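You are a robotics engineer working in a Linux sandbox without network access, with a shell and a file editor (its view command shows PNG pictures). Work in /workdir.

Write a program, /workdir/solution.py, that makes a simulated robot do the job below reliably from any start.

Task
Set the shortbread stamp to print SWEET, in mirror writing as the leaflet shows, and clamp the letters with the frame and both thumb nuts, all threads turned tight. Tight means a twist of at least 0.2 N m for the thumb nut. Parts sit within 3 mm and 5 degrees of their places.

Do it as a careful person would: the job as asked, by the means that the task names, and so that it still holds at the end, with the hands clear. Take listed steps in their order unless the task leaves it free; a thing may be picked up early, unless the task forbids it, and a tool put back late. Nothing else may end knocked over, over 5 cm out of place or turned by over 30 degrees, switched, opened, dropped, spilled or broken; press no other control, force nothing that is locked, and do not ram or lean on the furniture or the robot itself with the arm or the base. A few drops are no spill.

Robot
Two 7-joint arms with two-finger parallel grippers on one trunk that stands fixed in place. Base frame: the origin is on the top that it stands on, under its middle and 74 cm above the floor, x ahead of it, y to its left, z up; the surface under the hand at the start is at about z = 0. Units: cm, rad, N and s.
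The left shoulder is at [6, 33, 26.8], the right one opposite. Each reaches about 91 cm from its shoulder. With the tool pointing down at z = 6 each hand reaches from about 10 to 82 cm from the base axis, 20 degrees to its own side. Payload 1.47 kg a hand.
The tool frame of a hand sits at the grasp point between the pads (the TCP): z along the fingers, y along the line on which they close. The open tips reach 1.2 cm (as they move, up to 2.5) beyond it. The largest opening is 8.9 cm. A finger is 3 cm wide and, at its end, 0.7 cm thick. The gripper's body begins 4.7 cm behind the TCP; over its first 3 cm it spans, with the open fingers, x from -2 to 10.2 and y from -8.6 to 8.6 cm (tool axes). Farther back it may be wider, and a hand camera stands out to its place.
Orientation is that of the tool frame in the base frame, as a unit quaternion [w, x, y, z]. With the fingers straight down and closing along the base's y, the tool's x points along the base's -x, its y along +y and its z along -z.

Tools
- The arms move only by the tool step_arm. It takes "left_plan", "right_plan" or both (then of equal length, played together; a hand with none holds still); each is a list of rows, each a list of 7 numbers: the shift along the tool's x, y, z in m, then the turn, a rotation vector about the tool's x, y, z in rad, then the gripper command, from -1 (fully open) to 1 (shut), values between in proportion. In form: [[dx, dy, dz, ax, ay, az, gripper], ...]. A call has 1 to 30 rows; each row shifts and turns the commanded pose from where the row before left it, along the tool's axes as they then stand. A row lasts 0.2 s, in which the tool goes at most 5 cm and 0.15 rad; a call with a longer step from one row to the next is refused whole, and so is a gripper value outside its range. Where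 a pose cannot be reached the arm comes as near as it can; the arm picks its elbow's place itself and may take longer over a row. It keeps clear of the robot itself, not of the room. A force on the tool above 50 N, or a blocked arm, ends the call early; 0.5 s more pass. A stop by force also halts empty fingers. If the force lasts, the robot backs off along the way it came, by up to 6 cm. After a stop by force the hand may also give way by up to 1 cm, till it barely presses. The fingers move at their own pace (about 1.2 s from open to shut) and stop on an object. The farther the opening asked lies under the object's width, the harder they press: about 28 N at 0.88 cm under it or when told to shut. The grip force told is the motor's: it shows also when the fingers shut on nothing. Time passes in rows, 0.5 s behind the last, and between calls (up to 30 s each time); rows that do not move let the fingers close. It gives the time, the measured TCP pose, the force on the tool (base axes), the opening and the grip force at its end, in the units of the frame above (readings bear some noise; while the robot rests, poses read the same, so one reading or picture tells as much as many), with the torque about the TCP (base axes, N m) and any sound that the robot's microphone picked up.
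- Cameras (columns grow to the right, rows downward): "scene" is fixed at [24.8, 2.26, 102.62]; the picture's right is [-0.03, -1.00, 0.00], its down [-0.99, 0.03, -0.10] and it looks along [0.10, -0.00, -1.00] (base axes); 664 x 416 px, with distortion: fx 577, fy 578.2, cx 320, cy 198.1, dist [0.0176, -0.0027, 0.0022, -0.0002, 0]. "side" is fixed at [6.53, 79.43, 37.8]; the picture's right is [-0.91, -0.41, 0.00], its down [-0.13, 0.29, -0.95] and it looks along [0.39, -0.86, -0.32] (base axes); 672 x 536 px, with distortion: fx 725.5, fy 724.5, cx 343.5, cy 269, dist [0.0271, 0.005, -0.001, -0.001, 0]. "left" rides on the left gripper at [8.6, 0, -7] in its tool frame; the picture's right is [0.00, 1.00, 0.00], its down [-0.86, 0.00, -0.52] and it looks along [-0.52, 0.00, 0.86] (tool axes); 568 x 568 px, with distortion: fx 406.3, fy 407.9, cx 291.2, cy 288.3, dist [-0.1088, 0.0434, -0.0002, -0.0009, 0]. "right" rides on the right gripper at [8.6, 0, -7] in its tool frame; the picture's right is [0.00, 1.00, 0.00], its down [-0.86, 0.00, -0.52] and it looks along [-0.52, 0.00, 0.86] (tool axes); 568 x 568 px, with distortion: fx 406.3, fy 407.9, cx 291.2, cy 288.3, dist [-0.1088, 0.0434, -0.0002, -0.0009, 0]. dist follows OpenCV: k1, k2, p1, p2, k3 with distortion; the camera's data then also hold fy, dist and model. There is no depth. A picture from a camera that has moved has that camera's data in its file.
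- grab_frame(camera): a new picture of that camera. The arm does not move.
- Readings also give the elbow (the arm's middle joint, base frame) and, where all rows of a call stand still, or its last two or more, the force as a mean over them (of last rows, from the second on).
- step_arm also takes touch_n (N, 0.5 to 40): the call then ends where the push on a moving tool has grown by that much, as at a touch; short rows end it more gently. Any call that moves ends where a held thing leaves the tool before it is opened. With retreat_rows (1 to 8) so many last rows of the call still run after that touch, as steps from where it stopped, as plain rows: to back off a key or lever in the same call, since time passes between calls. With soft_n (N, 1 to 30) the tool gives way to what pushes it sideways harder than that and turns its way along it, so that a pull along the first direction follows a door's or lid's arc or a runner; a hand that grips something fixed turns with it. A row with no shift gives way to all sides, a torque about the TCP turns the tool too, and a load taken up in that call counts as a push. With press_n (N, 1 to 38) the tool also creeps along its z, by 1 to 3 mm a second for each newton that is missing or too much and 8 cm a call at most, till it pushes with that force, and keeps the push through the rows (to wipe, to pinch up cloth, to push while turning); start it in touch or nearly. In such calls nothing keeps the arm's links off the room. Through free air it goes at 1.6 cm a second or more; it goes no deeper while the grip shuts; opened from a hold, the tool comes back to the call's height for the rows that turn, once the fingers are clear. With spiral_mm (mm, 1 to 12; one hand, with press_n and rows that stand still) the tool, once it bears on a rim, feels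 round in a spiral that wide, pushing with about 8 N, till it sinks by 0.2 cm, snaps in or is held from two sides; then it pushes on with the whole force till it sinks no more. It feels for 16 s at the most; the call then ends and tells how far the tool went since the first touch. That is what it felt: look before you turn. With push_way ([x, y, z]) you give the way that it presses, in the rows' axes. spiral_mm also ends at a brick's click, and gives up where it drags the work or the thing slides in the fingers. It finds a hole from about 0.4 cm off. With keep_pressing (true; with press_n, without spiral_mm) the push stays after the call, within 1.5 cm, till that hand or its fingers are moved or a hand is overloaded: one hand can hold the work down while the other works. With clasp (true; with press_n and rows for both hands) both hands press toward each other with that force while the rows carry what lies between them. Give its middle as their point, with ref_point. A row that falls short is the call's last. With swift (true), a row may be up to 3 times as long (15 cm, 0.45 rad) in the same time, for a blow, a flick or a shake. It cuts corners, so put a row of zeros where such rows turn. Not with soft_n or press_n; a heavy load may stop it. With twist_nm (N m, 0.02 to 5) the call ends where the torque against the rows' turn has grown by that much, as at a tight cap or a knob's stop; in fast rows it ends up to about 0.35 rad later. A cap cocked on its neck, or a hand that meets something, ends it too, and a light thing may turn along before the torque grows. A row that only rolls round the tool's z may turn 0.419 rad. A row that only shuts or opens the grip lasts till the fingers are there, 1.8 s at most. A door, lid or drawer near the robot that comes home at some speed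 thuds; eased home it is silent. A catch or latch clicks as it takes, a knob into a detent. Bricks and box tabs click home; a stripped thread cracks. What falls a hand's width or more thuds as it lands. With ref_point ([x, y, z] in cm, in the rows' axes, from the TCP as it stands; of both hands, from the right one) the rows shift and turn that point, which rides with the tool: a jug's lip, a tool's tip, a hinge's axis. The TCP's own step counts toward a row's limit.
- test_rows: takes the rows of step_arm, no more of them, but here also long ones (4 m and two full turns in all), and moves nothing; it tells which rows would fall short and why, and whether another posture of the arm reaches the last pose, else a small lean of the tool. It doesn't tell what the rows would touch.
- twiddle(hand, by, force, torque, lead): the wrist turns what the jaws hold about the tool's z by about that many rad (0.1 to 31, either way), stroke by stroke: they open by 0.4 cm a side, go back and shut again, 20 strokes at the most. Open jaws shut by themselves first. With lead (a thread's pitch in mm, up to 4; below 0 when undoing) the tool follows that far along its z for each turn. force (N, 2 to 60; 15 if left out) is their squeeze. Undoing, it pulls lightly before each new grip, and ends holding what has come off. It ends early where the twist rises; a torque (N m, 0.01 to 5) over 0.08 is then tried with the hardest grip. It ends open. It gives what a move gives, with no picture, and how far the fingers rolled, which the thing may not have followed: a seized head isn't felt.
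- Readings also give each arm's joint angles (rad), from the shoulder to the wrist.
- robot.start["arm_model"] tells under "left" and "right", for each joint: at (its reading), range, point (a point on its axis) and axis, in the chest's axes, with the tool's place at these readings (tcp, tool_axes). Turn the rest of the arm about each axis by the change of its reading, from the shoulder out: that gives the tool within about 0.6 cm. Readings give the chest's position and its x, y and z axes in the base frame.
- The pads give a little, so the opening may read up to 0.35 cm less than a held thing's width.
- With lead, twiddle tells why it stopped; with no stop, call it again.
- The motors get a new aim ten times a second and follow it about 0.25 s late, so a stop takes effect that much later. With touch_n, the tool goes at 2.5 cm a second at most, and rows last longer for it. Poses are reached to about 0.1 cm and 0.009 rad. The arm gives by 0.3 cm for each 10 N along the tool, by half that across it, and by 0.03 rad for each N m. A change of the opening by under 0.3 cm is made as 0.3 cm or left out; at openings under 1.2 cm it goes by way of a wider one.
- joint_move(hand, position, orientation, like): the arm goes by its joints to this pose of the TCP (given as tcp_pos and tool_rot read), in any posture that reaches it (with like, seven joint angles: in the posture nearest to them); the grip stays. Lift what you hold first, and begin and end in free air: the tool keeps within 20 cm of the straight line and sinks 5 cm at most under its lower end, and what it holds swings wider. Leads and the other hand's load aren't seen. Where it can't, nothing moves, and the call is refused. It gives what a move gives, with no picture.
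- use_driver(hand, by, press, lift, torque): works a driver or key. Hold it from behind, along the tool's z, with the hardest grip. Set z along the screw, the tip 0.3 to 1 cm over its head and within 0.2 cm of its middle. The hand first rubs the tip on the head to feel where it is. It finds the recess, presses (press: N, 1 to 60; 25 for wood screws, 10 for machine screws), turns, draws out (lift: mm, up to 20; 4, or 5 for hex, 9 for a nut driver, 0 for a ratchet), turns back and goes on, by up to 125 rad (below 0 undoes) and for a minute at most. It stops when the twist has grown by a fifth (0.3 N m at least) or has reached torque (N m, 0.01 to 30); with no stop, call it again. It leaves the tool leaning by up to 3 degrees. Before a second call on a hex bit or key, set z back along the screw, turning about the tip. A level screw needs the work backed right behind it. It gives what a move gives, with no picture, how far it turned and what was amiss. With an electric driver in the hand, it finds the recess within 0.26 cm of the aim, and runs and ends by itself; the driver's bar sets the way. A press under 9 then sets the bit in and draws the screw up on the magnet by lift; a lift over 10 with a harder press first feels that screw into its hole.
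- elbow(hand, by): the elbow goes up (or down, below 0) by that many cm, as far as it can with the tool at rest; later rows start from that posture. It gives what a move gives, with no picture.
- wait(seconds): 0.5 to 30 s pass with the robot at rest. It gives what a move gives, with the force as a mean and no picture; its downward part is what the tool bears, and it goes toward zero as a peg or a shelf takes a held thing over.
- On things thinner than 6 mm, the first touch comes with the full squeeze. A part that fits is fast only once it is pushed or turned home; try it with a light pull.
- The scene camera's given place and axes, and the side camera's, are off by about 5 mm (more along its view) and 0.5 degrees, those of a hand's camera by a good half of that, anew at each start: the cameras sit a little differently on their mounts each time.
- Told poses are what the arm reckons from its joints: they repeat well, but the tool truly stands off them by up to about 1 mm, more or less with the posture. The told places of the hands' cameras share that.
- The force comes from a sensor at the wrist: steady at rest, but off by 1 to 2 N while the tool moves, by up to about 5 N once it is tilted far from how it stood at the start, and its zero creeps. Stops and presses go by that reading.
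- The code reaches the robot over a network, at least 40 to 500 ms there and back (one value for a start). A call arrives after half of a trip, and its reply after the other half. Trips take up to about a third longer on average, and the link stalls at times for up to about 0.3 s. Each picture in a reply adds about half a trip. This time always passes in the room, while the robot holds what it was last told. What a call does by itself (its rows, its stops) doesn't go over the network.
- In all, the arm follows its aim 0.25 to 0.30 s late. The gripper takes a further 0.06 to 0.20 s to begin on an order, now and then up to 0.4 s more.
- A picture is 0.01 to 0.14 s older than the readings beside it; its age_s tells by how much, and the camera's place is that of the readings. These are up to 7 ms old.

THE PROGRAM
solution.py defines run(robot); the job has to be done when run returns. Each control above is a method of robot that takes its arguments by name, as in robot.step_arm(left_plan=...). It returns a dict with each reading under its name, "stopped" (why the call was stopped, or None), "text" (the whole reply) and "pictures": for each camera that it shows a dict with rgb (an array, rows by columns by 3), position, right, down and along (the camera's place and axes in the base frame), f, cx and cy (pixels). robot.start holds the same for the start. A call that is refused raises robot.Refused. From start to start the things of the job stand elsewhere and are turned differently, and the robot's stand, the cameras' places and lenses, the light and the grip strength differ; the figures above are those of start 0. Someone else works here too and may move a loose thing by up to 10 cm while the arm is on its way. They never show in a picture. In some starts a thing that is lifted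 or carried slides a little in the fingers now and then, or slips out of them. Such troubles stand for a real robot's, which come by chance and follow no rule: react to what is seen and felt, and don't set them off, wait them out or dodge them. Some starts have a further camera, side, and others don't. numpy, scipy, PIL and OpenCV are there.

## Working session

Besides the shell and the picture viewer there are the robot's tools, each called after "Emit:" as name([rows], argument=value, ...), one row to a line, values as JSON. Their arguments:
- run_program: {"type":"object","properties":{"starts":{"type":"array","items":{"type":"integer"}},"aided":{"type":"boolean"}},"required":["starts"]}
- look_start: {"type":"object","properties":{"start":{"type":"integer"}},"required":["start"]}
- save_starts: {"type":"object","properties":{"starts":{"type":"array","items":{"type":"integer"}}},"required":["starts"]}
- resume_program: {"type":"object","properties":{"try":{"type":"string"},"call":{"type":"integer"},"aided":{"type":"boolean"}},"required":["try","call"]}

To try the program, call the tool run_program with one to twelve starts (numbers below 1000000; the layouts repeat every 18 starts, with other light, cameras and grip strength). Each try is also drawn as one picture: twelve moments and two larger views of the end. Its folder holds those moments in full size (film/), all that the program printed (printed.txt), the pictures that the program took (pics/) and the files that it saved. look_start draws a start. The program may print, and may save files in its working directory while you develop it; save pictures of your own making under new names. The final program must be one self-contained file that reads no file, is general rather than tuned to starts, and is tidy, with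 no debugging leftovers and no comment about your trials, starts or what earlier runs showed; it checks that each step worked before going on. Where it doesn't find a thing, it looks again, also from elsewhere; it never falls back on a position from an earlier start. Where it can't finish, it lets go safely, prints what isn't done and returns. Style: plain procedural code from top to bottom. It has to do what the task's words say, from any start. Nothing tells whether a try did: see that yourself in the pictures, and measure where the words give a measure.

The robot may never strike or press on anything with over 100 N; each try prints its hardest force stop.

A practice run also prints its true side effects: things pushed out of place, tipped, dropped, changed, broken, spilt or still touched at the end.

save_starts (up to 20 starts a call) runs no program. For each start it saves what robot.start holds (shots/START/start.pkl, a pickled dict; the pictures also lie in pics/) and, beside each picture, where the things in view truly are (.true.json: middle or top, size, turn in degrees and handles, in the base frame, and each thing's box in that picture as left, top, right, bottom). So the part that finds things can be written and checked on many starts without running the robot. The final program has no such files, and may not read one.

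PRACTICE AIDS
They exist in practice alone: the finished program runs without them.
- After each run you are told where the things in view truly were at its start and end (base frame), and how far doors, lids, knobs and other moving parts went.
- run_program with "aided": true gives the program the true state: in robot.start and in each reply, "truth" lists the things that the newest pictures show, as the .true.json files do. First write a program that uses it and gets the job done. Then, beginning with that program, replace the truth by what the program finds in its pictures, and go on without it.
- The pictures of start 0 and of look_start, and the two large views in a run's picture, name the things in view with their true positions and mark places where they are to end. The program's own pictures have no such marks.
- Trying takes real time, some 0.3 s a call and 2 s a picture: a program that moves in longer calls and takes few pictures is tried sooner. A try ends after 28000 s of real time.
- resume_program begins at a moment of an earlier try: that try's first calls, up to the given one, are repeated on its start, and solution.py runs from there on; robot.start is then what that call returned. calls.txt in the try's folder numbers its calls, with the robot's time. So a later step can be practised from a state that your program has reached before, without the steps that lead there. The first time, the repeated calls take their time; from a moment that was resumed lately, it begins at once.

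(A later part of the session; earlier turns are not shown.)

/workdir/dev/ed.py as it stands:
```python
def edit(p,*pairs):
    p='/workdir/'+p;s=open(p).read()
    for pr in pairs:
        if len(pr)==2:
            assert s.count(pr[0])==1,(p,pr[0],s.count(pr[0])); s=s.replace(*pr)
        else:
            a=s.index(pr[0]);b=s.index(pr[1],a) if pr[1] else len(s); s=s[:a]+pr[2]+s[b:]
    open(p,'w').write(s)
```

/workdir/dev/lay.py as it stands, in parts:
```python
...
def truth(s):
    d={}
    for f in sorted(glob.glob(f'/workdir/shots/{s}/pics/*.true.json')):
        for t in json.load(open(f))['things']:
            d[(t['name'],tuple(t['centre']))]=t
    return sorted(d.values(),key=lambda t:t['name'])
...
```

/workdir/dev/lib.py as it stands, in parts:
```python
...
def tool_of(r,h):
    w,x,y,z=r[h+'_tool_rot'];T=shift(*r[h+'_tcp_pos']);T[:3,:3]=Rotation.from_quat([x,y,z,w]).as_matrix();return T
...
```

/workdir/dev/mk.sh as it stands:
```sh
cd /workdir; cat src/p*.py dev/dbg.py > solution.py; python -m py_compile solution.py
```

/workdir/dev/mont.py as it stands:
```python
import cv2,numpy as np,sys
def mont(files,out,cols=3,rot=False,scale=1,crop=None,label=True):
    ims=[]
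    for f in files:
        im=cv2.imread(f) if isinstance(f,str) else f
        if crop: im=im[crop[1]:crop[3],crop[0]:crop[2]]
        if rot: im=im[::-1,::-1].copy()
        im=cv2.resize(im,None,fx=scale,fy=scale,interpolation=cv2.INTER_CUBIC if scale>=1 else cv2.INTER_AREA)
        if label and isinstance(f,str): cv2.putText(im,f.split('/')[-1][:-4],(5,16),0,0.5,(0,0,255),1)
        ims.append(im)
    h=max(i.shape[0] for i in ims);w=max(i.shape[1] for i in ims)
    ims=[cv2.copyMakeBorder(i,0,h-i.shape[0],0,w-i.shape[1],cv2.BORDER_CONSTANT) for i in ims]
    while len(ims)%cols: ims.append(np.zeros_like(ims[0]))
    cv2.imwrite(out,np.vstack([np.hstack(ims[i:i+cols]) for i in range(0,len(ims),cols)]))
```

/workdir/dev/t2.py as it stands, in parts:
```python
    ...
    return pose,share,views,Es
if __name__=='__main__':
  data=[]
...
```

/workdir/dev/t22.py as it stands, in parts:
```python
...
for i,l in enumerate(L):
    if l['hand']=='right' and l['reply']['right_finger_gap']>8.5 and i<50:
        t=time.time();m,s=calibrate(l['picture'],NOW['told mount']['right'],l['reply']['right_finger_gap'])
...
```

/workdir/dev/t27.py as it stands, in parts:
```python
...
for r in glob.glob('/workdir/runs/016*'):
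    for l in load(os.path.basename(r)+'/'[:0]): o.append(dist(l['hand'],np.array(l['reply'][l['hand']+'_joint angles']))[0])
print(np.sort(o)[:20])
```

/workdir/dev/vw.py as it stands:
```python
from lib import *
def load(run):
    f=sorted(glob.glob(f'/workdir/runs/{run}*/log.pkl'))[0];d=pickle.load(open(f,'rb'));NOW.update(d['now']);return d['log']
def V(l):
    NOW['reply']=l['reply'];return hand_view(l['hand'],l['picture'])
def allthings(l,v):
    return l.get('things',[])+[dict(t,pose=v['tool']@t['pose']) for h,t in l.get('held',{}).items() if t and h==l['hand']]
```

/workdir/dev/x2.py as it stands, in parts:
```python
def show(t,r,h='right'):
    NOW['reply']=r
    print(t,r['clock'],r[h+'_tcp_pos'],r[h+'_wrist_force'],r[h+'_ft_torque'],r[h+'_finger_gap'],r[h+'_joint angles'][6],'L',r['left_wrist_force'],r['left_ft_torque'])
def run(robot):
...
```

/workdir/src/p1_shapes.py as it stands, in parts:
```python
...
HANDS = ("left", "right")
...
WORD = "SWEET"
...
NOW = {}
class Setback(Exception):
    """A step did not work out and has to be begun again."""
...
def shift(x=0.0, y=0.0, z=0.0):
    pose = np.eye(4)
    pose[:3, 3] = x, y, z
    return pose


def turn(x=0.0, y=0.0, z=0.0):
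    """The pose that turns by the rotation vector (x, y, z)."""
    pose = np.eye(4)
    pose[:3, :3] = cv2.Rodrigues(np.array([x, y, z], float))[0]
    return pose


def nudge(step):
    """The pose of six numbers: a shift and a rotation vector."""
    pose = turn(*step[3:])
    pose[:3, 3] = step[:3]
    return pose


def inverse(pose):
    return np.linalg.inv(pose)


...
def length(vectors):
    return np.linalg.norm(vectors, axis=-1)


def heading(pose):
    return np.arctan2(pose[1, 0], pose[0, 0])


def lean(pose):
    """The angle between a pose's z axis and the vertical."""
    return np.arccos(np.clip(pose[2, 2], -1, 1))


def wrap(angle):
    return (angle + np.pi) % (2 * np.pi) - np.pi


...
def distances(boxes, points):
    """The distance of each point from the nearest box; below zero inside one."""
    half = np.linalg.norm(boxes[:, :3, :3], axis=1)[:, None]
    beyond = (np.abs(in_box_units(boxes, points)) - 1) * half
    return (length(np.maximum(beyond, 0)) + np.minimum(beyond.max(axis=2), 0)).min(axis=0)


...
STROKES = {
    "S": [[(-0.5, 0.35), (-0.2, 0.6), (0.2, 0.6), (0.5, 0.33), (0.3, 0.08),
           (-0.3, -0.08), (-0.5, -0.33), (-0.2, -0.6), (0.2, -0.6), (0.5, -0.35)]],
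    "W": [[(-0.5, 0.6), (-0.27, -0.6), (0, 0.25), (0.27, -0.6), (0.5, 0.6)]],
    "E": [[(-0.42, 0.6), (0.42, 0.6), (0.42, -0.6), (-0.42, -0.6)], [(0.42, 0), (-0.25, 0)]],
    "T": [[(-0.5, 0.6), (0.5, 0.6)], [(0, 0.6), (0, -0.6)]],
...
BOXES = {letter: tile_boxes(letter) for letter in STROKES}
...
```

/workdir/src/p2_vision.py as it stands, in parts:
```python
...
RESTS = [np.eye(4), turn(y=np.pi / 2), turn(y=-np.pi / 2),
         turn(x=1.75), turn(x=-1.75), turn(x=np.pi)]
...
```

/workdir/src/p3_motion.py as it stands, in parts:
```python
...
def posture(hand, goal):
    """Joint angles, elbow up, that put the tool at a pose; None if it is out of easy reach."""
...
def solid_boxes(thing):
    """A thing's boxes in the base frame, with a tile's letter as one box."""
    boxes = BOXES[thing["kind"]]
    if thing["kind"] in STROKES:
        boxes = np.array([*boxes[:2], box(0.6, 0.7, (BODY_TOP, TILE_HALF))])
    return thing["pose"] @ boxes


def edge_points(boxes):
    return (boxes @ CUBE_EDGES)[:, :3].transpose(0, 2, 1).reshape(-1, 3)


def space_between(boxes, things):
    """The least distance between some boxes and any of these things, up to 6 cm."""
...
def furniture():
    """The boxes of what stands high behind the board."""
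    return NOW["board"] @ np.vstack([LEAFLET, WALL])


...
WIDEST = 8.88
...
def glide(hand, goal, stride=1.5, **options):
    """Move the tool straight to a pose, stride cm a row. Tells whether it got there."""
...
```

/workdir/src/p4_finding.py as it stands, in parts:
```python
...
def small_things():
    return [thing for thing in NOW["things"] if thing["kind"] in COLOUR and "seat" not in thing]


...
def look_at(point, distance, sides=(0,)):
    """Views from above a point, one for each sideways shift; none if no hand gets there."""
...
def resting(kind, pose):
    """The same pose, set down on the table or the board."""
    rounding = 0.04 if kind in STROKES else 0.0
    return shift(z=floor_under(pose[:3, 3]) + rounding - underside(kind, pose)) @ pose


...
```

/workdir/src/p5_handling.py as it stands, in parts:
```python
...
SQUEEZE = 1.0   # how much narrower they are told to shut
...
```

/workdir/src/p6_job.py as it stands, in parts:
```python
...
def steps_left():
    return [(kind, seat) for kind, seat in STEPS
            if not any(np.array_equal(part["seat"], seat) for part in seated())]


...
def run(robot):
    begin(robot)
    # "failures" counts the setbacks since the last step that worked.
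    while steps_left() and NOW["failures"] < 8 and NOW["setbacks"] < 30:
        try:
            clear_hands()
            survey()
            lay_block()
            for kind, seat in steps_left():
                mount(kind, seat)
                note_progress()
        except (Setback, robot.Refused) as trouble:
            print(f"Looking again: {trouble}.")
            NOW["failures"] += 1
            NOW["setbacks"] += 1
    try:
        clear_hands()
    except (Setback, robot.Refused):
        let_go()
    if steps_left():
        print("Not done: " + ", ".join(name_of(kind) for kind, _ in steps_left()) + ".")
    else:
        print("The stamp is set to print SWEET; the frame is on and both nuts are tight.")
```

```bash
cd /workdir/dev && cat lib.py lay2.py mc.py; ls /workdir/shots | tr '\n' ' '; cat /workdir/shots/11/pics/000_scene.true.json | head -c 1500
```

```text
import glob,pickle,json,time,sys
exec(''.join(open(f).read() for f in sorted(glob.glob('/workdir/src/p*.py'))))
from mont import mont
np.set_printoptions(suppress=True,precision=3,linewidth=200)
def tool_of(r,h):
    w,x,y,z=r[h+'_tool_rot'];T=shift(*r[h+'_tcp_pos']);T[:3,:3]=Rotation.from_quat([x,y,z,w]).as_matrix();return T
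def overlay(view,things,crop=None,scale=1):
    im=np.uint8(view['rgb'].clip(0,255))[:,:,::-1]
    o=np.zeros(2)
    if crop is not None:
        c,r=crop;o=np.round(project(view,c))-r
        im=cv2.warpAffine(im,np.float32([[1,0,-o[0]],[0,1,-o[1]]]),(2*r,2*r))
    im=cv2.resize(im,None,fx=scale,fy=scale,interpolation=cv2.INTER_CUBIC)
    for t in things:
        k,T=t['kind'],t['pose'];X=carry(T,EDGES[k][:,:3])
        if k in STROKES: X=np.vstack([X]+[carry(T,line((*a,1.4),(*b,1.4),4)[:,:3]) for s in STROKES[k] for a,b in zip(s,s[1:])])
        X=X[~hidden(T@BOXES[k],view['pose'][:3,3],X)]
        for u in (project(view,X)-o+.5)*scale-.5: cv2.circle(im,(int(round(u[0])),int(round(u[1]))),1 if scale>2 else 0,(255,0,255),-1)
    return im
from vw import *
for n in range(18):
    T={}
    for f in glob.glob(f'/workdir/shots/{n}/pics/*.true.json'):
        d=json.load(open(f));d=d['things'] if 'things' in d else [v for v in d.values() if isinstance(v,list)][0]
        for t in d: T[(t['name'],tuple(t['centre']))]=t
    b=[t for t in T.values() if 'board' in t['name']][0];B=shift(*b['centre'][:2],.8)@turn(z=np.radians(b['yaw']))
    print(n,np.int32(b['centre'][:2]),*[f"{t['name'].split()[-1 if 'tile' not in t['name'] else 0][:3]}({x:.0f},{y:.0f}){'*'+str(t['tilt']) if t['tilt']>1 else ''}" for t in sorted(T.values(),key=lambda t:t['name']) for x,y,_ in [carry(inverse(B),t['centre'])] if not any(k in t['name'] for k in('board','leaflet','orange','purple','frame'))])
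from vw import *
import lib
# random drops near obstacles: can the planner bring the part to a direct way?
run,idx,kind,n=sys.argv[1],int(sys.argv[2]),sys.argv[3],int(sys.argv[4])
L=load(run);l=L[idx];NOW['reply']=l['reply'];NOW['failures']=0;NOW['held']=dict.fromkeys(HANDS)
base=[t for t in l['things'] if t['kind']!=kind or 'seat' in t]
seat=[s for k,s in STEPS if k==kind and not any(np.array_equal(t.get('seat'),s) for t in base)][0]
def P(p): return np.r_[p[:3, 3], np.degrees([heading(p), lean(p)])].round(1)
def take(h,t,g): T=tool_for(t['pose'],g);print(f" [{h[0]} {g['width']} p{np.arctan2(T[2,0],-T[2,2]):.2f}",end='')
def put_down(h,p): E['pose']=p;print(f" lean {np.degrees(lean(p)):.0f}]",end='')
lib.take=take;lib.put_down=put_down
rng=np.random.default_rng(int(sys.argv[5]) if len(sys.argv)>5 else 0);bad=0
for i in range(n):
    while True:
        r=rng.choice([0,1,2,1,2,3,4,5]) if kind!='nut' else rng.choice([0,0,0,1]);x,y,yaw=rng.uniform(-26,26),rng.uniform(-11,8),rng.uniform(0,6.28)
        p=resting(kind,NOW['board']@shift(x,y)@turn(z=yaw)@RESTS[r]);E=dict(kind=kind,pose=p);b=solid_boxes(E);pts=edge_points(b)
        d=[space_between(b,base),distances(furniture(),pts).min(),distances(NOW['board']@BOXES['board'][1:],pts).min(),distances(NOW['board']@BOXES['board'][:1],pts).min() if y<-8 else 9]
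        if 0<min(d)<0.5: break
    NOW['things']=base+[E];t0=time.time()
    print(i,'rest',r,np.round([x,y,np.degrees(yaw)]),['by '+min(base,key=lambda t:space_between(b,[t]))['kind'],'leaflet','support','edge'][int(np.argmin(d))],end='')
    for k in range(4):
        if lean(E['pose'])<.03 and direct_way(E,E['pose'],seat): print(' ok',round(time.time()-t0));break
        try: relay(E,lambda p:direct_way(E,p,seat) is not None)
        except Setback as e: print(' FAIL',round(time.time()-t0));bad+=1;break
    else: print(' LOOP');bad+=1
print('bad',bad,'of',n)
0 1 10 11 113 12 13 132 14 15 151 16 17 170 18 189 2 208 227 246 265 284 3 303 322 341 37 4 5 56 6 7 75 8 9 94 {"time_s": 0.0, "things": [{"name": "stamp block", "centre": [38.3, 8.4, 2.8], "size": [19.0, 5.0, 3.9], "yaw": -1.0, "tilt": 0, "foot_top_z": [0.8, 4.7], "box": [328, 148, 365, 250]}, {"name": "red letter tile", "centre": [45.3, 23.1, 2.2], "size": [1.6, 2.4, 2.8], "yaw": 58.0, "tilt": 0, "foot_top_z": [0.8, 3.6], "box": [258, 163, 271, 180]}, {"name": "blue letter tile", "centre": [31.3, 42.1, 1.4], "size": [1.6, 2.4, 2.8], "yaw": 129.0, "tilt": 0, "foot_top_z": [0.0, 2.8], "box": [156, 245, 174, 261]}, {"name": "yellow letter tile", "centre": [57.9, 38.2, 0.8], "size": [1.6, 2.4, 2.8], "yaw": 61.0, "tilt": 90, "foot_top_z": [0.0, 1.6], "box": [178, 114, 194, 132]}, {"name": "yellow letter tile", "centre": [34.8, 22.7, 0.8], "size": [1.6, 2.4, 2.8], "yaw": 142.0, "tilt": 90, "foot_top_z": [0.0, 1.6], "box": [264, 214, 280, 233]}, {"name": "green letter tile", "centre": [30.6, 23.2, 1.4], "size": [1.6, 2.4, 2.8], "yaw": -89.0, "tilt": 0, "foot_top_z": [0.0, 2.8], "box": [265, 239, 275, 255]}, {"name": "letter frame", "centre": [49.5, -11.5, 2.3], "size": [19.0, 4.4, 0.5], "yaw": -90.0, "tilt": 0, "foot_top_z":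 [2.0, 2.5], "box": [391, 121, 481, 149]}, {"name": "thumb nut", "centre": [41.1, -16.4, 1.4], "size": [2.6, 2.4, 1.1], "yaw": 7.0, "tilt": 0, "foot_top_z": [0.8, 1.9], "box": [466, 167, 481, 181]}, {"name": "thumb nut", "centre": [38.4, -24.9, 0.6], "size": [2.6, 2.4, 1.1], "yaw": 158.0, "tilt": 0, "foot_top_z": [0.0, 1.1], "box": [513, 178, 528, 192]}, {"name": "teal 
```

```bash
cd /workdir && sh dev/mk.sh && echo built
```

```text
built
```

```bash
cd /workdir/dev && python lay2.py; python - <<'E'
import json,glob
T={}
for f in glob.glob('/workdir/shots/11/pics/*.true.json'):
    for t in json.load(open(f))['things']: T[(t['name'],tuple(t['centre']))]=t
for t in T.values(): print(t['name'],t['centre'],t['yaw'],t['tilt'])
import pickle,numpy as np
for n in range(18):
    s=pickle.load(open(f'/workdir/shots/{n}/start.pkl','rb'))
    print(n,s['chest position'],np.round(s['arm_model']['left']['point'][0],1),s['left_tcp_pos'],s['right_tcp_pos'])
E
```

```text
0 [45  0] blu(-15,-0) gre(-12,-11)*90 red(-12,-13) blo(1,1) nut(22,-4) nut(30,-10) yel(-36,-3) yel(-23,-7)
1 [45 20] blu(-18,-12) gre(-41,-4) red(-31,5) blo(7,-6) nut(4,3) nut(20,-3) yel(-2,-14) yel(-26,-6)
2 [45 10] blu(-19,-10) gre(-38,1) red(-1,-14) blo(-0,-3) nut(14,-4) nut(34,-7)*20 yel(-26,-1) yel(-28,6)
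3 [45 13] blu(-35,-7) gre(-20,-13) red(-5,-4) blo(6,-9)*5 nut(0,3) nut(29,-9)*20 yel(-43,3) yel(-26,-14)
4 [45 19] blu(-29,-0) gre(-15,3) red(-17,-14) blo(-0,-3) nut(31,-5) nut(9,3) yel(-12,-12) yel(-5,-10)
5 [45 20] blu(-32,2) gre(-12,-13) red(-17,-0) blo(3,-3) nut(25,-3) nut(35,-8) yel(-8,2) yel(-24,-7)
6 [45 10] blu(-6,-15) gre(-14,-15) red(-13,-10) blo(0,-3) nut(0,4) nut(25,-8) yel(-24,-9) yel(-42,4)
7 [45 15] blu(-28,7) gre(-14,-15) red(-25,-15) blo(-0,-9)*4 nut(22,-1) nut(3,4) yel(-36,-9) yel(-35,2)
8 [45 20] blu(-27,-11) gre(-11,-13) red(-5,-11) blo(9,-9)*4 nut(0,0) nut(32,-2) yel(-29,5) yel(-2,-4)
9 [40 15] blu(-32,-4) gre(-1,4) red(-13,-7) blo(0,-3) nut(35,-0) nut(34,-7)*29 yel(-31,1) yel(-3,-10)*90
10 [45 20] blu(-26,-0) gre(-35,-7) red(-7,3) blo(5,-5) nut(25,-3) nut(15,-8) yel(-9,-15) yel(-1,-11)*90
11 [45 10] blu(-32,-14) gre(-13,-15) red(-13,0) blo(2,-7) nut(26,-4) nut(35,-7) yel(-28,13)*90 yel(-13,-10)*90
12 [45 13] blu(-21,-4) gre(-15,-0) red(-4,-15) blo(5,-9)*4 nut(29,-3) nut(24,-5) yel(-39,5) yel(-11,-13)
13 [45 14] blu(-34,-9) gre(-40,4) red(-20,-9) blo(3,-6) nut(23,-1) nut(14,-5) yel(-12,-10)*90 yel(-5,-15)
14 [40 20] blu(-31,1) gre(-4,-2) red(-19,-13) blo(2,-9)*10 nut(6,-2) nut(15,-1) yel(-24,-13) yel(-21,-12)*90
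15 [45  8] blu(-38,-2) gre(-12,-10)*20 red(-17,-15) blo(0,-10)*4 nut(13,-2) nut(27,-9)*26 yel(-12,-4) yel(-37,-9)
16 [45 10] blu(-4,2) gre(-12,-13) red(-7,-14) blo(-0,-3) nut(9,2) nut(22,-2) yel(-24,-10) yel(-34,-7)
17 [ 45 -20] blu(-14,1) gre(-30,6) red(-15,5) blo(-0,-6) nut(21,-9)*19 nut(34,-4)*23 yel(-35,-4) yel(-19,1)
stamp block [38.3, 8.4, 2.8] -1.0 0
red letter tile [45.3, 23.1, 2.2] 58.0 0
blue letter tile [31.3, 42.1, 1.4] 129.0 0
yellow letter tile [57.9, 38.2, 0.8] 61.0 90
yellow letter tile [34.8, 22.7, 0.8] 142.0 90
green letter tile [30.6, 23.2, 1.4] -89.0 0
letter frame [49.5, -11.5, 2.3] -90.0 0
thumb nut [41.1, -16.4, 1.4] 7.0 0
thumb nut [38.4, -24.9, 0.6] 158.0 0
teal work board [45.3, 10.0, 1.0] -90.0 0
purple letter tile [49.3, 33.5, 2.2] 0.0 0
orange letter tile [40.8, 39.0, 2.2] -90.0 0
stamp leaflet [62.9, 10.0, 13.3] -90.0 0
0 [0.02, 0.02, 26.81] [ 6. 33.  0.] [44.41, 13.04, 26.33] [36.19, -14.92, 35.75]
1 [0.0, 0.01, 26.79] [ 6. 33.  0.] [42.65, 39.11, 27.13] [50.56, -2.41, 26.9]
2 [-0.01, 0.02, 26.79] [ 6. 33.  0.] [39.71, 32.16, 26.74] [44.99, -11.07, 26.93]
3 [0.0, 0.01, 26.81] [ 6. 33.  0.] [42.88, 37.16, 31.6] [46.3, -0.15, 34.74]
4 [0.01, -0.01, 26.8] [ 6. 33.  0.] [39.29, 39.56, 28.61] [46.23, 1.64, 28.19]
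5 [-0.03, -0.0, 26.81] [ 6. 33.  0.] [34.83, 30.51, 34.92] [46.29, -0.63, 36.1]
6 [-0.01, 0.0, 26.8] [ 6. 33.  0.] [39.62, 31.4, 34.33] [55.03, -5.11, 26.4]
7 [0.0, 0.02, 26.8] [ 6. 33.  0.] [35.18, 44.71, 35.31] [39.07, 2.29, 36.08]
8 [0.0, -0.01, 26.82] [ 6. 33.  0.] [34.82, 35.72, 34.19] [46.27, -1.51, 34.63]
9 [0.01, 0.0, 26.79] [ 6. 33.  0.] [37.93, 26.41, 33.49] [38.74, -6.06, 31.42]
10 [0.0, 0.0, 26.8] [ 6. 33.  0.] [46.2, 44.45, 33.44] [46.28, -0.21, 34.93]
11 [-0.0, 0.0, 26.8] [ 6. 33.  0.] [39.54, 24.1, 33.98] [38.64, -6.36, 29.8]
12 [-0.02, 0.01, 26.8] [ 6. 33.  0.] [37.28, 27.36, 34.65] [38.91, -4.49, 32.54]
13 [-0.01, 0.0, 26.79] [ 6. 33.  0.] [33.14, 32.3, 36.1] [46.2, -1.55, 30.03]
14 [0.01, -0.0, 26.79] [ 6. 33.  0.] [6.8, 72.99, 30.87] [38.71, 5.78, 27.93]
15 [-0.0, 0.01, 26.81] [ 6. 33.  0.] [42.08, 34.99, 31.5] [38.42, -7.89, 34.83]
16 [0.0, 0.0, 26.81] [ 6. 33.  0.] [44.65, 25.19, 25.23] [46.05, -4.73, 26.59]
17 [0.01, 0.0, 26.78] [ 6. 33.  0.] [38.53, -7.18, 33.67] [43.35, -47.11, 27.62]
```

```bash
cd /workdir/dev && cat > virt.py <<'E'
"""Kinematic dry run of the whole job; perception is replaced by the truth."""
from vw import *
import lib, traceback
G=vars(lib)
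def P(p): return np.r_[p[:3, 3], np.degrees([heading(p), lean(p)])].round(0)
class Refused(Exception): pass
S={}
def ik_near(hand,goal):
    j=posture(hand,goal)
    if j is None: return None
    old=S['q'][hand]; j[6]=old[6]+wrap(j[6]-old[6]); return j
def reply(stopped=None,text=''):
    r={'stopped':stopped,'text':text}
    for h in HANDS:
        T=S['T'][h];x,y,z,w=Rotation.from_matrix(T[:3,:3]).as_quat()
        r.update({h+'_tcp_pos':T[:3,3],h+'_tool_rot':[w,x,y,z],h+'_finger_gap':S['gap'][h],h+'_joint angles':S['q'][h],h+'_ft_torque':[0,0,0]})
    return r
class Bot:
    Refused=Refused
    def wait(s,**k): return reply()
    def step_arm(s,**k):
        h=[h for h in HANDS if h+'_plan' in k][0]
        for row in k[h+'_plan']:
            S['T'][h]=S['T'][h]@nudge(np.array(row[:6])*(100,100,100,1,1,1));g=(1-row[6])/2*WIDEST
            S['t']+=.2
        if g<S['ask'][h]-1.4 and S['T'][h][2,3]<7: S['gap'][h]=g+SQUEEZE
        elif abs(g-S['ask'][h])>1e-6: S['gap'][h]=g
        S['ask'][h]=g
        j=ik_near(h,S['T'][h])
        if j is None: S['notes'].add('noIK')
        else:
            S['q'][h]=j
            if abs(j[6])>3.05: S['notes'].add('q7 %.2f %s'%(j[6],[f.name for f in traceback.extract_stack()][-6:-2]))
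        return reply()
    def joint_move(s,hand,position,orientation,like):
        w,x,y,z=orientation;T=shift(*position);T[:3,:3]=Rotation.from_quat([x,y,z,w]).as_matrix()
        S['T'][hand]=T;S['q'][hand]=np.array(like);S['t']+=3;return reply()
def survey():
    views=[v for y in (46,23,0,-23,-46) for v in look_at(np.array([41,y,0]),40)]
    NOW['board']=S['board']
    if not NOW['things']: NOW['things']=S['things']
def inspect(point):
    if not look_at(point,19,(-6,6)): S['notes'].add(f'no close look at {point.round(0)}');return []
    return [t for t in small_things() if length((t['pose'][:3,3]-point)[:2])<5.5]
def inspect_plate(p):
    if not look_at(p['pose'][:3,3],27,(-5,5)): raise Setback('no look at '+p['kind'])
    return [0]
def feel_in(h,tool,*a): return glide(h,tool)
_take=take;_put=put_down;_ins=insert
def take(h,t,g): S['log'].append(t['kind'][0]+':'+h[0]);_take(h,t,g)
def put_down(h,p): S['log'][-1]+='~%d'%round(np.degrees(lean(p))) if lean(p)>.1 else '~';_put(h,p)
G.update(survey=survey,inspect=inspect,inspect_plate=inspect_plate,feel_in=feel_in,look=lambda h:0,sight=lambda *a:0,check_hold=lambda *a:(0,0),track=lambda *a:True,notice=lambda *a:0,
   screw_down=lambda *a:True,still_there=lambda *a:True,refine_mount=lambda *a:0,take=take,put_down=put_down,print=lambda s:S['log'].append('<'+s+'>') if 'is set' not in s else None)
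KIND={'red':'S','blue':'W','yellow':'E','green':'T','orange':'A','purple':'L'}
def real(n,rng):
    T={}
    for f in glob.glob(f'/workdir/shots/{n}/pics/*.true.json'):
        for t in json.load(open(f))['things']: T[(t['name'],tuple(t['centre']))]=t
    b=[t for t in T.values() if 'board' in t['name']][0];B=NOW['board']=shift(*b['centre'][:2],.8)@turn(z=np.radians(b['yaw']));out=[]
    for t in T.values():
        w=t['name'].split();k=KIND.get(w[0],w[-1])
        if k in('board','leaflet'): continue
        p=shift(*t['centre'])@turn(z=np.radians(t['yaw']))
        if k=='frame': p[2,3]=2.5
        else: p=resting(k,p@(RESTS[rng.integers(1,3)] if t['tilt']>60 else np.eye(4)))
        if k=='block' and t['tilt']>1: p[2,3]=3.2
        out.append(dict(kind=k,pose=p))
    return B,out
def made(rng):
    B0,old=real(11,rng);B=NOW['board']=shift(rng.choice([40,45,45,45]),rng.choice([20,15,10,10,0,-10,-20])+rng.uniform(-1,1),.8)@turn(z=-np.pi/2)
    out=[dict(t,pose=B@inverse(B0)@t['pose']) for t in old if t['kind'] in('frame','A','L')]
    for k,xs,ys in [('block',(-2,10),(-11,2))]+[(k,(-44,0),(-16,13)) for k in WORD]+[('nut',(0,37),(-12,5))]*2:
        while True:
            r=rng.choice([0]*10+[1,2]) if k in STROKES else 0
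            p=resting(k,B@shift(rng.uniform(*xs),rng.uniform(*ys))@turn(z=rng.uniform(0,6.28))@RESTS[r]);t=dict(kind=k,pose=p);b=solid_boxes(t);pts=edge_points(b)
            if space_between(b,out)>.5 and distances(furniture(),pts).min()>.5 and distances(B@BOXES['board'],pts).min()>-.01 and distances(b,edge_points(B@BOXES['board'][1:])).min()>0: break
        out.append(t)
    return B,out
def one(n):
    rng=np.random.default_rng(n);st=pickle.load(open(f'/workdir/shots/{n if n<18 else 0}/start.pkl','rb'))
    B,things=real(n,rng) if n<18 else made(rng)
    S.update(board=B,things=things,first=[dict(t) for t in things],T={h:tool_of(st,h) for h in HANDS},q={h:np.array(st[h+'_joint angles']) for h in HANDS},gap=dict.fromkeys(HANDS,WIDEST),ask=dict.fromkeys(HANDS,WIDEST),t=0,log=[],notes=set())
    bot=Bot();bot.start=st;t0=time.time();run(bot)
    print(n,'OK' if not steps_left() else 'FAIL',B[:2,3].round(0),round(time.time()-t0),'s',' '.join(S['log']).replace('Looking again: ',''),*S['notes'],flush=True)
    if steps_left(): print('    ',*[f"{t['kind']}{P(inverse(B)@t['pose'])}" for t in NOW['things'] if 'seat' not in t],flush=True)
if __name__=='__main__':
    for a in sys.argv[1:]:
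        for n in (range(*map(int,a.split('-'))) if '-' in a else [int(a)]): one(n)
E
export OMP_NUM_THREADS=1 OPENBLAS_NUM_THREADS=1; (timeout 560 python virt.py 0-9 > /tmp/va.txt 2>&1 &) ; timeout 560 python virt.py 9-18 > /tmp/vb.txt 2>&1; sleep 5; cat /tmp/va.txt /tmp/vb.txt | sed 's/  */ /g' | cut -c1-600
```

```text
0 OK [46. -1.] 16 s S:l W:l E:l E:l T:r~ T:l f:r n:r n:r~ n:l q7 -5.13 ['mount', 'insert', 'release', 'glide'] q7 -5.09 ['cross_over', 'follow', '<genexpr>', 'glide'] q7 -5.13 ['one', 'run', 'mount', 'insert'] q7 3.07 ['travel', 'follow', '<genexpr>', 'glide'] q7 5.18 ['inspect', 'look_at', 'grip', 'glide'] q7 -3.16 ['mount', 'take', 'take', 'glide'] q7 -3.16 ['travel', 'follow', '<genexpr>', 'glide'] q7 -3.08 ['cross_over', 'follow', '<genexpr>', 'glide'] q7 5.18 ['one', 'run', 'mount', 'insert'] q7 -3.06 ['take', 'hover_over', 'grip', 'glide'] q7 5.25 ['cross_over', 'follow', '<genexpr>', 'g
1 OK [45. 20.] 10 s b:l~ S:l W:l E:l E:l T:l f:r n:r n:l q7 5.00 ['mount', 'insert', 'release', 'glide'] q7 -5.43 ['insert', 'release', 'grip', 'glide'] q7 5.00 ['one', 'run', 'mount', 'insert'] q7 -5.43 ['one', 'run', 'mount', 'insert'] q7 5.00 ['insert', 'release', 'grip', 'glide'] q7 -5.43 ['mount', 'insert', 'release', 'glide'] q7 -3.06 ['take', 'hover_over', 'grip', 'glide'] q7 5.00 ['inspect', 'look_at', 'grip', 'glide'] q7 -3.09 ['mount', 'tighten', 'grip', 'glide']
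2 OK [45. 10.] 11 s S:l W:l E:l E:l T:l f:r n:r n:r~ n:l q7 3.10 ['take', 'hover_over', 'grip', 'glide'] q7 -3.10 ['mount', 'take', 'take', 'glide'] q7 -3.10 ['take', 'take', 'reach_round', 'glide'] q7 -3.08 ['cross_over', 'follow', '<genexpr>', 'glide'] q7 -3.10 ['travel', 'follow', '<genexpr>', 'glide'] q7 5.13 ['insert', 'release', 'grip', 'glide'] q7 5.13 ['mount', 'insert', 'release', 'glide'] q7 -5.02 ['mount', 'insert', 'release', 'glide'] q7 -5.02 ['insert', 'release', 'grip', 'glide'] q7 5.13 ['inspect', 'look_at', 'grip', 'glide'] q7 -3.10 ['cross_over', 'follow', '<genexpr>', 'glide
3 OK [46. 13.] 14 s b:l~ S:l W:l E:l E:l T:l f:r n:l~ n:r n:l q7 3.12 ['relay', 'take', 'take', 'glide'] q7 5.29 ['mount', 'insert', 'release', 'glide'] q7 5.29 ['one', 'run', 'mount', 'insert'] q7 5.29 ['insert', 'release', 'grip', 'glide'] q7 3.12 ['travel', 'follow', '<genexpr>', 'glide'] q7 3.12 ['cross_over', 'follow', '<genexpr>', 'glide'] q7 -5.08 ['one', 'run', 'mount', 'insert'] q7 3.12 ['take', 'take', 'grip', 'glide'] q7 -5.08 ['mount', 'insert', 'release', 'glide'] q7 3.12 ['take', 'take', 'reach_round', 'glide'] q7 -5.08 ['inspect', 'look_at', 'grip', 'glide'] q7 -5.08 ['insert', 
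4 OK [46. 19.] 13 s S:l W:l~ W:l E:l E:l T:l f:r n:r n:l q7 3.06 ['take', 'hover_over', 'grip', 'glide'] q7 -5.42 ['mount', 'insert', 'release', 'glide'] q7 3.14 ['cross_over', 'follow', '<genexpr>', 'glide'] q7 -5.42 ['insert', 'release', 'grip', 'glide'] q7 5.42 ['inspect', 'look_at', 'grip', 'glide'] q7 -3.10 ['take', 'hover_over', 'grip', 'glide'] q7 3.14 ['mount', 'tighten', 'grip', 'glide'] q7 5.42 ['one', 'run', 'mount', 'insert'] q7 -5.42 ['one', 'run', 'mount', 'insert'] q7 5.42 ['insert', 'release', 'grip', 'glide'] q7 5.42 ['mount', 'insert', 'release', 'glide']
5 OK [45. 20.] 10 s b:l~ S:l W:l E:l E:l T:l f:r n:r n:l q7 -3.05 ['mount', 'tighten', 'grip', 'glide'] q7 3.05 ['cross_over', 'follow', '<genexpr>', 'glide'] q7 5.05 ['mount', 'insert', 'release', 'glide'] q7 3.13 ['take', 'hover_over', 'grip', 'glide'] q7 3.05 ['take', 'hover_over', 'grip', 'glide'] q7 -3.11 ['cross_over', 'follow', '<genexpr>', 'glide'] q7 5.05 ['insert', 'release', 'grip', 'glide'] q7 5.05 ['inspect', 'look_at', 'grip', 'glide'] q7 -5.46 ['insert', 'release', 'grip', 'glide'] q7 -5.46 ['mount', 'insert', 'release', 'glide'] q7 -5.46 ['one', 'run', 'mount', 'insert'] q7 5.0
6 FAIL [46. 10.] 64 s S:l W:l E:l E:l T:l f:r n:r <the fingers cannot get at the nut.> <the fingers cannot get at the nut.> <the fingers cannot get at the nut.> <the fingers cannot get at the nut.> <the fingers cannot get at the nut.> <the fingers cannot get at the nut.> <the fingers cannot get at the nut.> <the fingers cannot get at the nut.> <Not done: nut.> q7 -3.08 ['take', 'hover_over', 'grip', 'glide'] q7 -5.04 ['insert', 'release', 'grip', 'glide'] q7 -5.04 ['one', 'run', 'mount', 'insert'] q7 -3.07 ['take', 'hover_over', 'grip', 'glide'] q7 -5.04 ['mount', 'insert', 'release', 'glide']
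 block[ 0. -3. 2. 0. 0.] nut[ 25. -8. -0. -42. 0.] A[-29. -4. 1. 0. 0.] L[-23. 4. 1. 90. 0.]
7 OK [45. 15.] 9 s b:l~ S:l W:l E:l E:l T:l f:r n:r n:l q7 3.10 ['take', 'hover_over', 'grip', 'glide'] q7 -4.97 ['mount', 'insert', 'release', 'glide'] q7 5.13 ['insert', 'release', 'grip', 'glide'] q7 5.13 ['mount', 'insert', 'release', 'glide'] q7 5.13 ['inspect', 'look_at', 'grip', 'glide'] q7 5.13 ['one', 'run', 'mount', 'insert'] q7 -4.97 ['one', 'run', 'mount', 'insert'] q7 -4.97 ['insert', 'release', 'grip', 'glide']
8 OK [45. 20.] 8 s b:l~ S:l W:l E:l E:l T:l f:r n:r n:l q7 -5.43 ['insert', 'release', 'grip', 'glide'] q7 5.30 ['insert', 'release', 'grip', 'glide'] q7 5.30 ['one', 'run', 'mount', 'insert'] q7 -5.43 ['one', 'run', 'mount', 'insert'] q7 5.30 ['inspect', 'look_at', 'grip', 'glide'] q7 -5.43 ['mount', 'insert', 'release', 'glide'] q7 -3.06 ['take', 'hover_over', 'grip', 'glide'] q7 3.07 ['take', 'hover_over', 'grip', 'glide'] q7 -3.10 ['take', 'hover_over', 'grip', 'glide'] q7 5.30 ['mount', 'insert', 'release', 'glide']
9 OK [40. 15.] 21 s S:l W:l~ W:l E:l~ E:l E:l T:l f:r n:r~ n:r n:r~ n:l q7 -5.40 ['mount', 'insert', 'release', 'glide'] q7 -3.08 ['relay', 'put_down', 'put_down', 'glide'] q7 -3.08 ['put_down', 'release', 'grip', 'glide'] q7 3.07 ['take', 'hover_over', 'grip', 'glide'] q7 5.05 ['inspect', 'look_at', 'grip', 'glide'] q7 5.05 ['one', 'run', 'mount', 'insert'] q7 5.05 ['insert', 'release', 'grip', 'glide'] q7 -5.40 ['one', 'run', 'mount', 'insert'] q7 -3.08 ['inspect', 'look_at', 'grip', 'glide'] q7 -5.40 ['insert', 'release', 'grip', 'glide'] q7 5.05 ['mount', 'insert', 'release', 'glide'] q7 -
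10 FAIL [45. 20.] 77 s b:l~ S:l W:l E:l~ E:l E:l T:l f:r <the fingers cannot get at the nut.> <the fingers cannot get at the nut.> <the fingers cannot get at the nut.> <the fingers cannot get at the nut.> <the fingers cannot get at the nut.> <the fingers cannot get at the nut.> <the fingers cannot get at the nut.> <the fingers cannot get at the nut.> <Not done: nut, nut.> q7 3.06 ['mount', 'take', 'take', 'glide'] q7 3.06 ['take', 'take', 'grip', 'glide'] q7 -3.14 ['take', 'hover_over', 'grip', 'glide'] q7 3.06 ['take', 'take', 'reach_round', 'glide'] q7 3.06 ['cross_over', 'follow', '<genexpr
 nut[ 25. -3. 1. -154. 0.] nut[ 15. -8. -0. -20. 0.] L[-24. 4. 1. 90. 0.] A[-29. -4. 1. 0. 0.] block[ 2. -3. 2. 0. 0.]
11 OK [45. 10.] 16 s b:l~ S:l W:l E:r~ E:l E:l~ E:l T:l f:r n:r n:r~ n:l q7 -3.13 ['take', 'hover_over', 'grip', 'glide'] q7 -5.05 ['one', 'run', 'mount', 'insert'] q7 5.25 ['inspect', 'look_at', 'grip', 'glide'] q7 5.25 ['insert', 'release', 'grip', 'glide'] q7 5.25 ['one', 'run', 'mount', 'insert'] q7 -5.05 ['inspect', 'look_at', 'grip', 'glide'] q7 -3.08 ['take', 'hover_over', 'grip', 'glide'] q7 -5.05 ['mount', 'insert', 'release', 'glide'] q7 -5.05 ['insert', 'release', 'grip', 'glide'] q7 -3.07 ['take', 'hover_over', 'grip', 'glide'] q7 5.25 ['mount', 'insert', 'release', 'glide']
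12 OK [46. 13.] 10 s b:l~ S:l W:l E:l E:l T:l f:r n:r n:l q7 -3.06 ['cross_over', 'follow', '<genexpr>', 'glide'] q7 3.13 ['cross_over', 'follow', '<genexpr>', 'glide'] q7 5.17 ['one', 'run', 'mount', 'insert'] q7 5.17 ['mount', 'insert', 'release', 'glide'] q7 -5.00 ['mount', 'insert', 'release', 'glide'] q7 -5.00 ['one', 'run', 'mount', 'insert'] q7 5.17 ['insert', 'release', 'grip', 'glide'] q7 5.17 ['inspect', 'look_at', 'grip', 'glide'] q7 3.13 ['take', 'hover_over', 'grip', 'glide'] q7 -5.00 ['insert', 'release', 'grip', 'glide'] q7 -3.09 ['take', 'hover_over', 'grip', 'glide']
13 OK [46. 14.] 14 s b:l~ S:l W:l E:r~ <the right hand finds no free way.>~ E:l E:l T:l f:r n:r n:l q7 -3.08 ['take', 'take', 'reach_round', 'glide'] q7 5.49 ['mount', 'insert', 'release', 'glide'] q7 5.49 ['one', 'run', 'mount', 'insert'] q7 -5.49 ['one', 'run', 'mount', 'insert'] q7 5.49 ['insert', 'release', 'grip', 'glide'] q7 -3.08 ['mount', 'take', 'take', 'glide'] q7 -5.49 ['insert', 'release', 'grip', 'glide'] q7 3.11 ['take', 'take', 'grip', 'glide'] q7 3.11 ['mount', 'take', 'take', 'glide'] q7 5.49 ['inspect', 'look_at', 'grip', 'glide'] q7 -3.08 ['cross_over', 'follow', '<genexpr>'
14 OK [40. 20.] 16 s b:l~ S:l~ S:l W:l E:l~90 E:l~ E:l E:l T:l f:r n:r n:l q7 5.39 ['one', 'run', 'mount', 'insert'] q7 -5.33 ['insert', 'release', 'grip', 'glide'] q7 -5.33 ['one', 'run', 'mount', 'insert'] q7 -5.33 ['mount', 'insert', 'release', 'glide'] q7 5.39 ['inspect', 'look_at', 'grip', 'glide'] q7 5.39 ['mount', 'insert', 'release', 'glide'] q7 5.39 ['insert', 'release', 'grip', 'glide'] q7 -3.08 ['take', 'hover_over', 'grip', 'glide'] q7 -3.09 ['take', 'hover_over', 'grip', 'glide']
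15 OK [46. 8.] 11 s b:l~ S:l W:l E:l E:l T:l f:r n:r n:l~ n:l q7 -5.00 ['inspect', 'look_at', 'grip', 'glide'] q7 -3.11 ['take', 'hover_over', 'grip', 'glide'] q7 5.41 ['mount', 'insert', 'release', 'glide'] q7 5.41 ['inspect', 'look_at', 'grip', 'glide'] q7 5.41 ['one', 'run', 'mount', 'insert'] q7 -5.00 ['mount', 'insert', 'release', 'glide'] q7 -5.00 ['one', 'run', 'mount', 'insert'] q7 5.41 ['insert', 'release', 'grip', 'glide'] q7 -5.00 ['insert', 'release', 'grip', 'glide']
16 OK [45. 10.] 10 s S:l W:l~ W:l E:l E:l T:l f:r n:r n:l q7 5.13 ['inspect', 'look_at', 'grip', 'glide'] q7 -5.01 ['one', 'run', 'mount', 'insert'] q7 -5.01 ['insert', 'release', 'grip', 'glide'] q7 5.13 ['one', 'run', 'mount', 'insert'] q7 3.05 ['cross_over', 'follow', '<genexpr>', 'glide'] q7 5.13 ['insert', 'release', 'grip', 'glide'] q7 -5.01 ['mount', 'insert', 'release', 'glide'] q7 5.13 ['mount', 'insert', 'release', 'glide']
17 OK [ 45. -20.] 20 s b:r~ S:r~ S:r W:r E:r E:l T:l f:r n:r~ n:r n:r~ n:l q7 3.14 ['relay', 'take', 'take', 'glide'] q7 5.16 ['one', 'run', 'mount', 'insert'] q7 5.16 ['insert', 'release', 'grip', 'glide'] q7 3.14 ['take', 'take', 'reach_round', 'glide'] q7 -5.17 ['inspect', 'look_at', 'grip', 'glide'] q7 3.09 ['take', 'hover_over', 'grip', 'glide'] q7 3.14 ['travel', 'follow', '<genexpr>', 'glide'] q7 -5.17 ['one', 'run', 'mount', 'insert'] q7 -5.17 ['mount', 'insert', 'release', 'glide'] q7 3.11 ['take', 'hover_over', 'grip', 'glide'] q7 3.14 ['cross_over', 'follow', '<genexpr>', 'glide'] q
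```

```bash
cd /workdir/dev && python - <<'E'
from ed import edit
edit('dev/virt.py',("            if abs(j[6])>3.05","        return reply()\n    def joint_move","" ),
("        j=ik_near(h,S['T'][h])\n","        if abs(sum(r[5] for r in k[h+'_plan']))>3: S['q'][h]=S['q'][h]*[1,1,1,1,1,1,0]\n        j=ik_near(h,S['T'][h])\n"),
("        if k=='block' and t['tilt']>1: p[2,3]=3.2\n","        if k=='block' and t['tilt']>1: p[2,3]=3.2\n        if k=='nut' and t['centre'][2]>1.2: p[2,3]=1.35\n"),
("' '.join(S['log']).replace","' '.join(k for k,_ in itertools.groupby(S['log'],lambda s:s if '<' in s else s+' '*np.random.randint(1,99))).replace"))
E
export OMP_NUM_THREADS=1 OPENBLAS_NUM_THREADS=1; (timeout 570 python virt.py 100-140 > /tmp/va.txt 2>&1 &) ; timeout 570 python virt.py 6 10 140-180 > /tmp/vb.txt 2>&1; cat /tmp/va.txt /tmp/vb.txt | grep -c ' s '; cat /tmp/va.txt /tmp/vb.txt | sed 's/  */ /g' | grep -E '<|no|^ |Error' | cut -c1-400
```

```text
73
111 OK [45. 15.] 13 s b:l~ S:l W:l E:l E:l~ E:l T:l f:r <the right hand finds no free way.>~ f:l n:r n:l 
135 OK [45. 16.] 26 s b:l~ S:l~ S:l W:l E:l~ E:l E:l~90 E:r~ <the right hand finds no free way.>~ E:l T:l f:r n:r n:l 
141 FAIL [ 45. -21.] 15 s b:r~ S:l <the left hand finds no free way.> <Not done: S tile, W tile, E tile, E tile, T tile, frame, nut, nut.>
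 frame[21. 4. 2. 0. 0.] L[-24. 4. 1. 90. 0.] A[-29. -4. 1. 0. 0.] W[-12. -4. 1. 29. 0.] E[-17. -10. 1. 91. 0.] E[-37. 13. 1. 105. 0.] T[-7. 4. 1. 49. 0.] nut[ 35. -6. -0. -116. 0.] nut[24. -5. 1. 32. 0.] block[ 4. -5. 2. 0. 0.] S[ 8. -5. 3. 0. 0.]
147 OK [ 45. -10.] 17 s b:r~ S:l W:l E:l~ E:r E:l T:l f:r n:l~ <the left hand finds no free way.>~ n:r n:l 
156 OK [40. 19.] 20 s b:l~ S:l W:l E:l~90 E:l~ E:l E:l T:l f:r n:r n:l noIK
157 OK [ 45. -20.] 30 s b:r~ S:l W:l~ <the left hand finds no free way.>~ W:r E:l E:l T:r f:r n:r n:r~ n:l 
161 OK [ 45. -11.] 19 s b:r~ S:r W:l E:l E:l~ E:l T:l f:r n:r~ n:r n:r~ n:l noIK
166 OK [40. 15.] 17 s b:l~ S:l W:l~ W:l E:l~ E:l E:l T:l f:r <the right hand finds no free way.>~ f:l n:r n:l 
```

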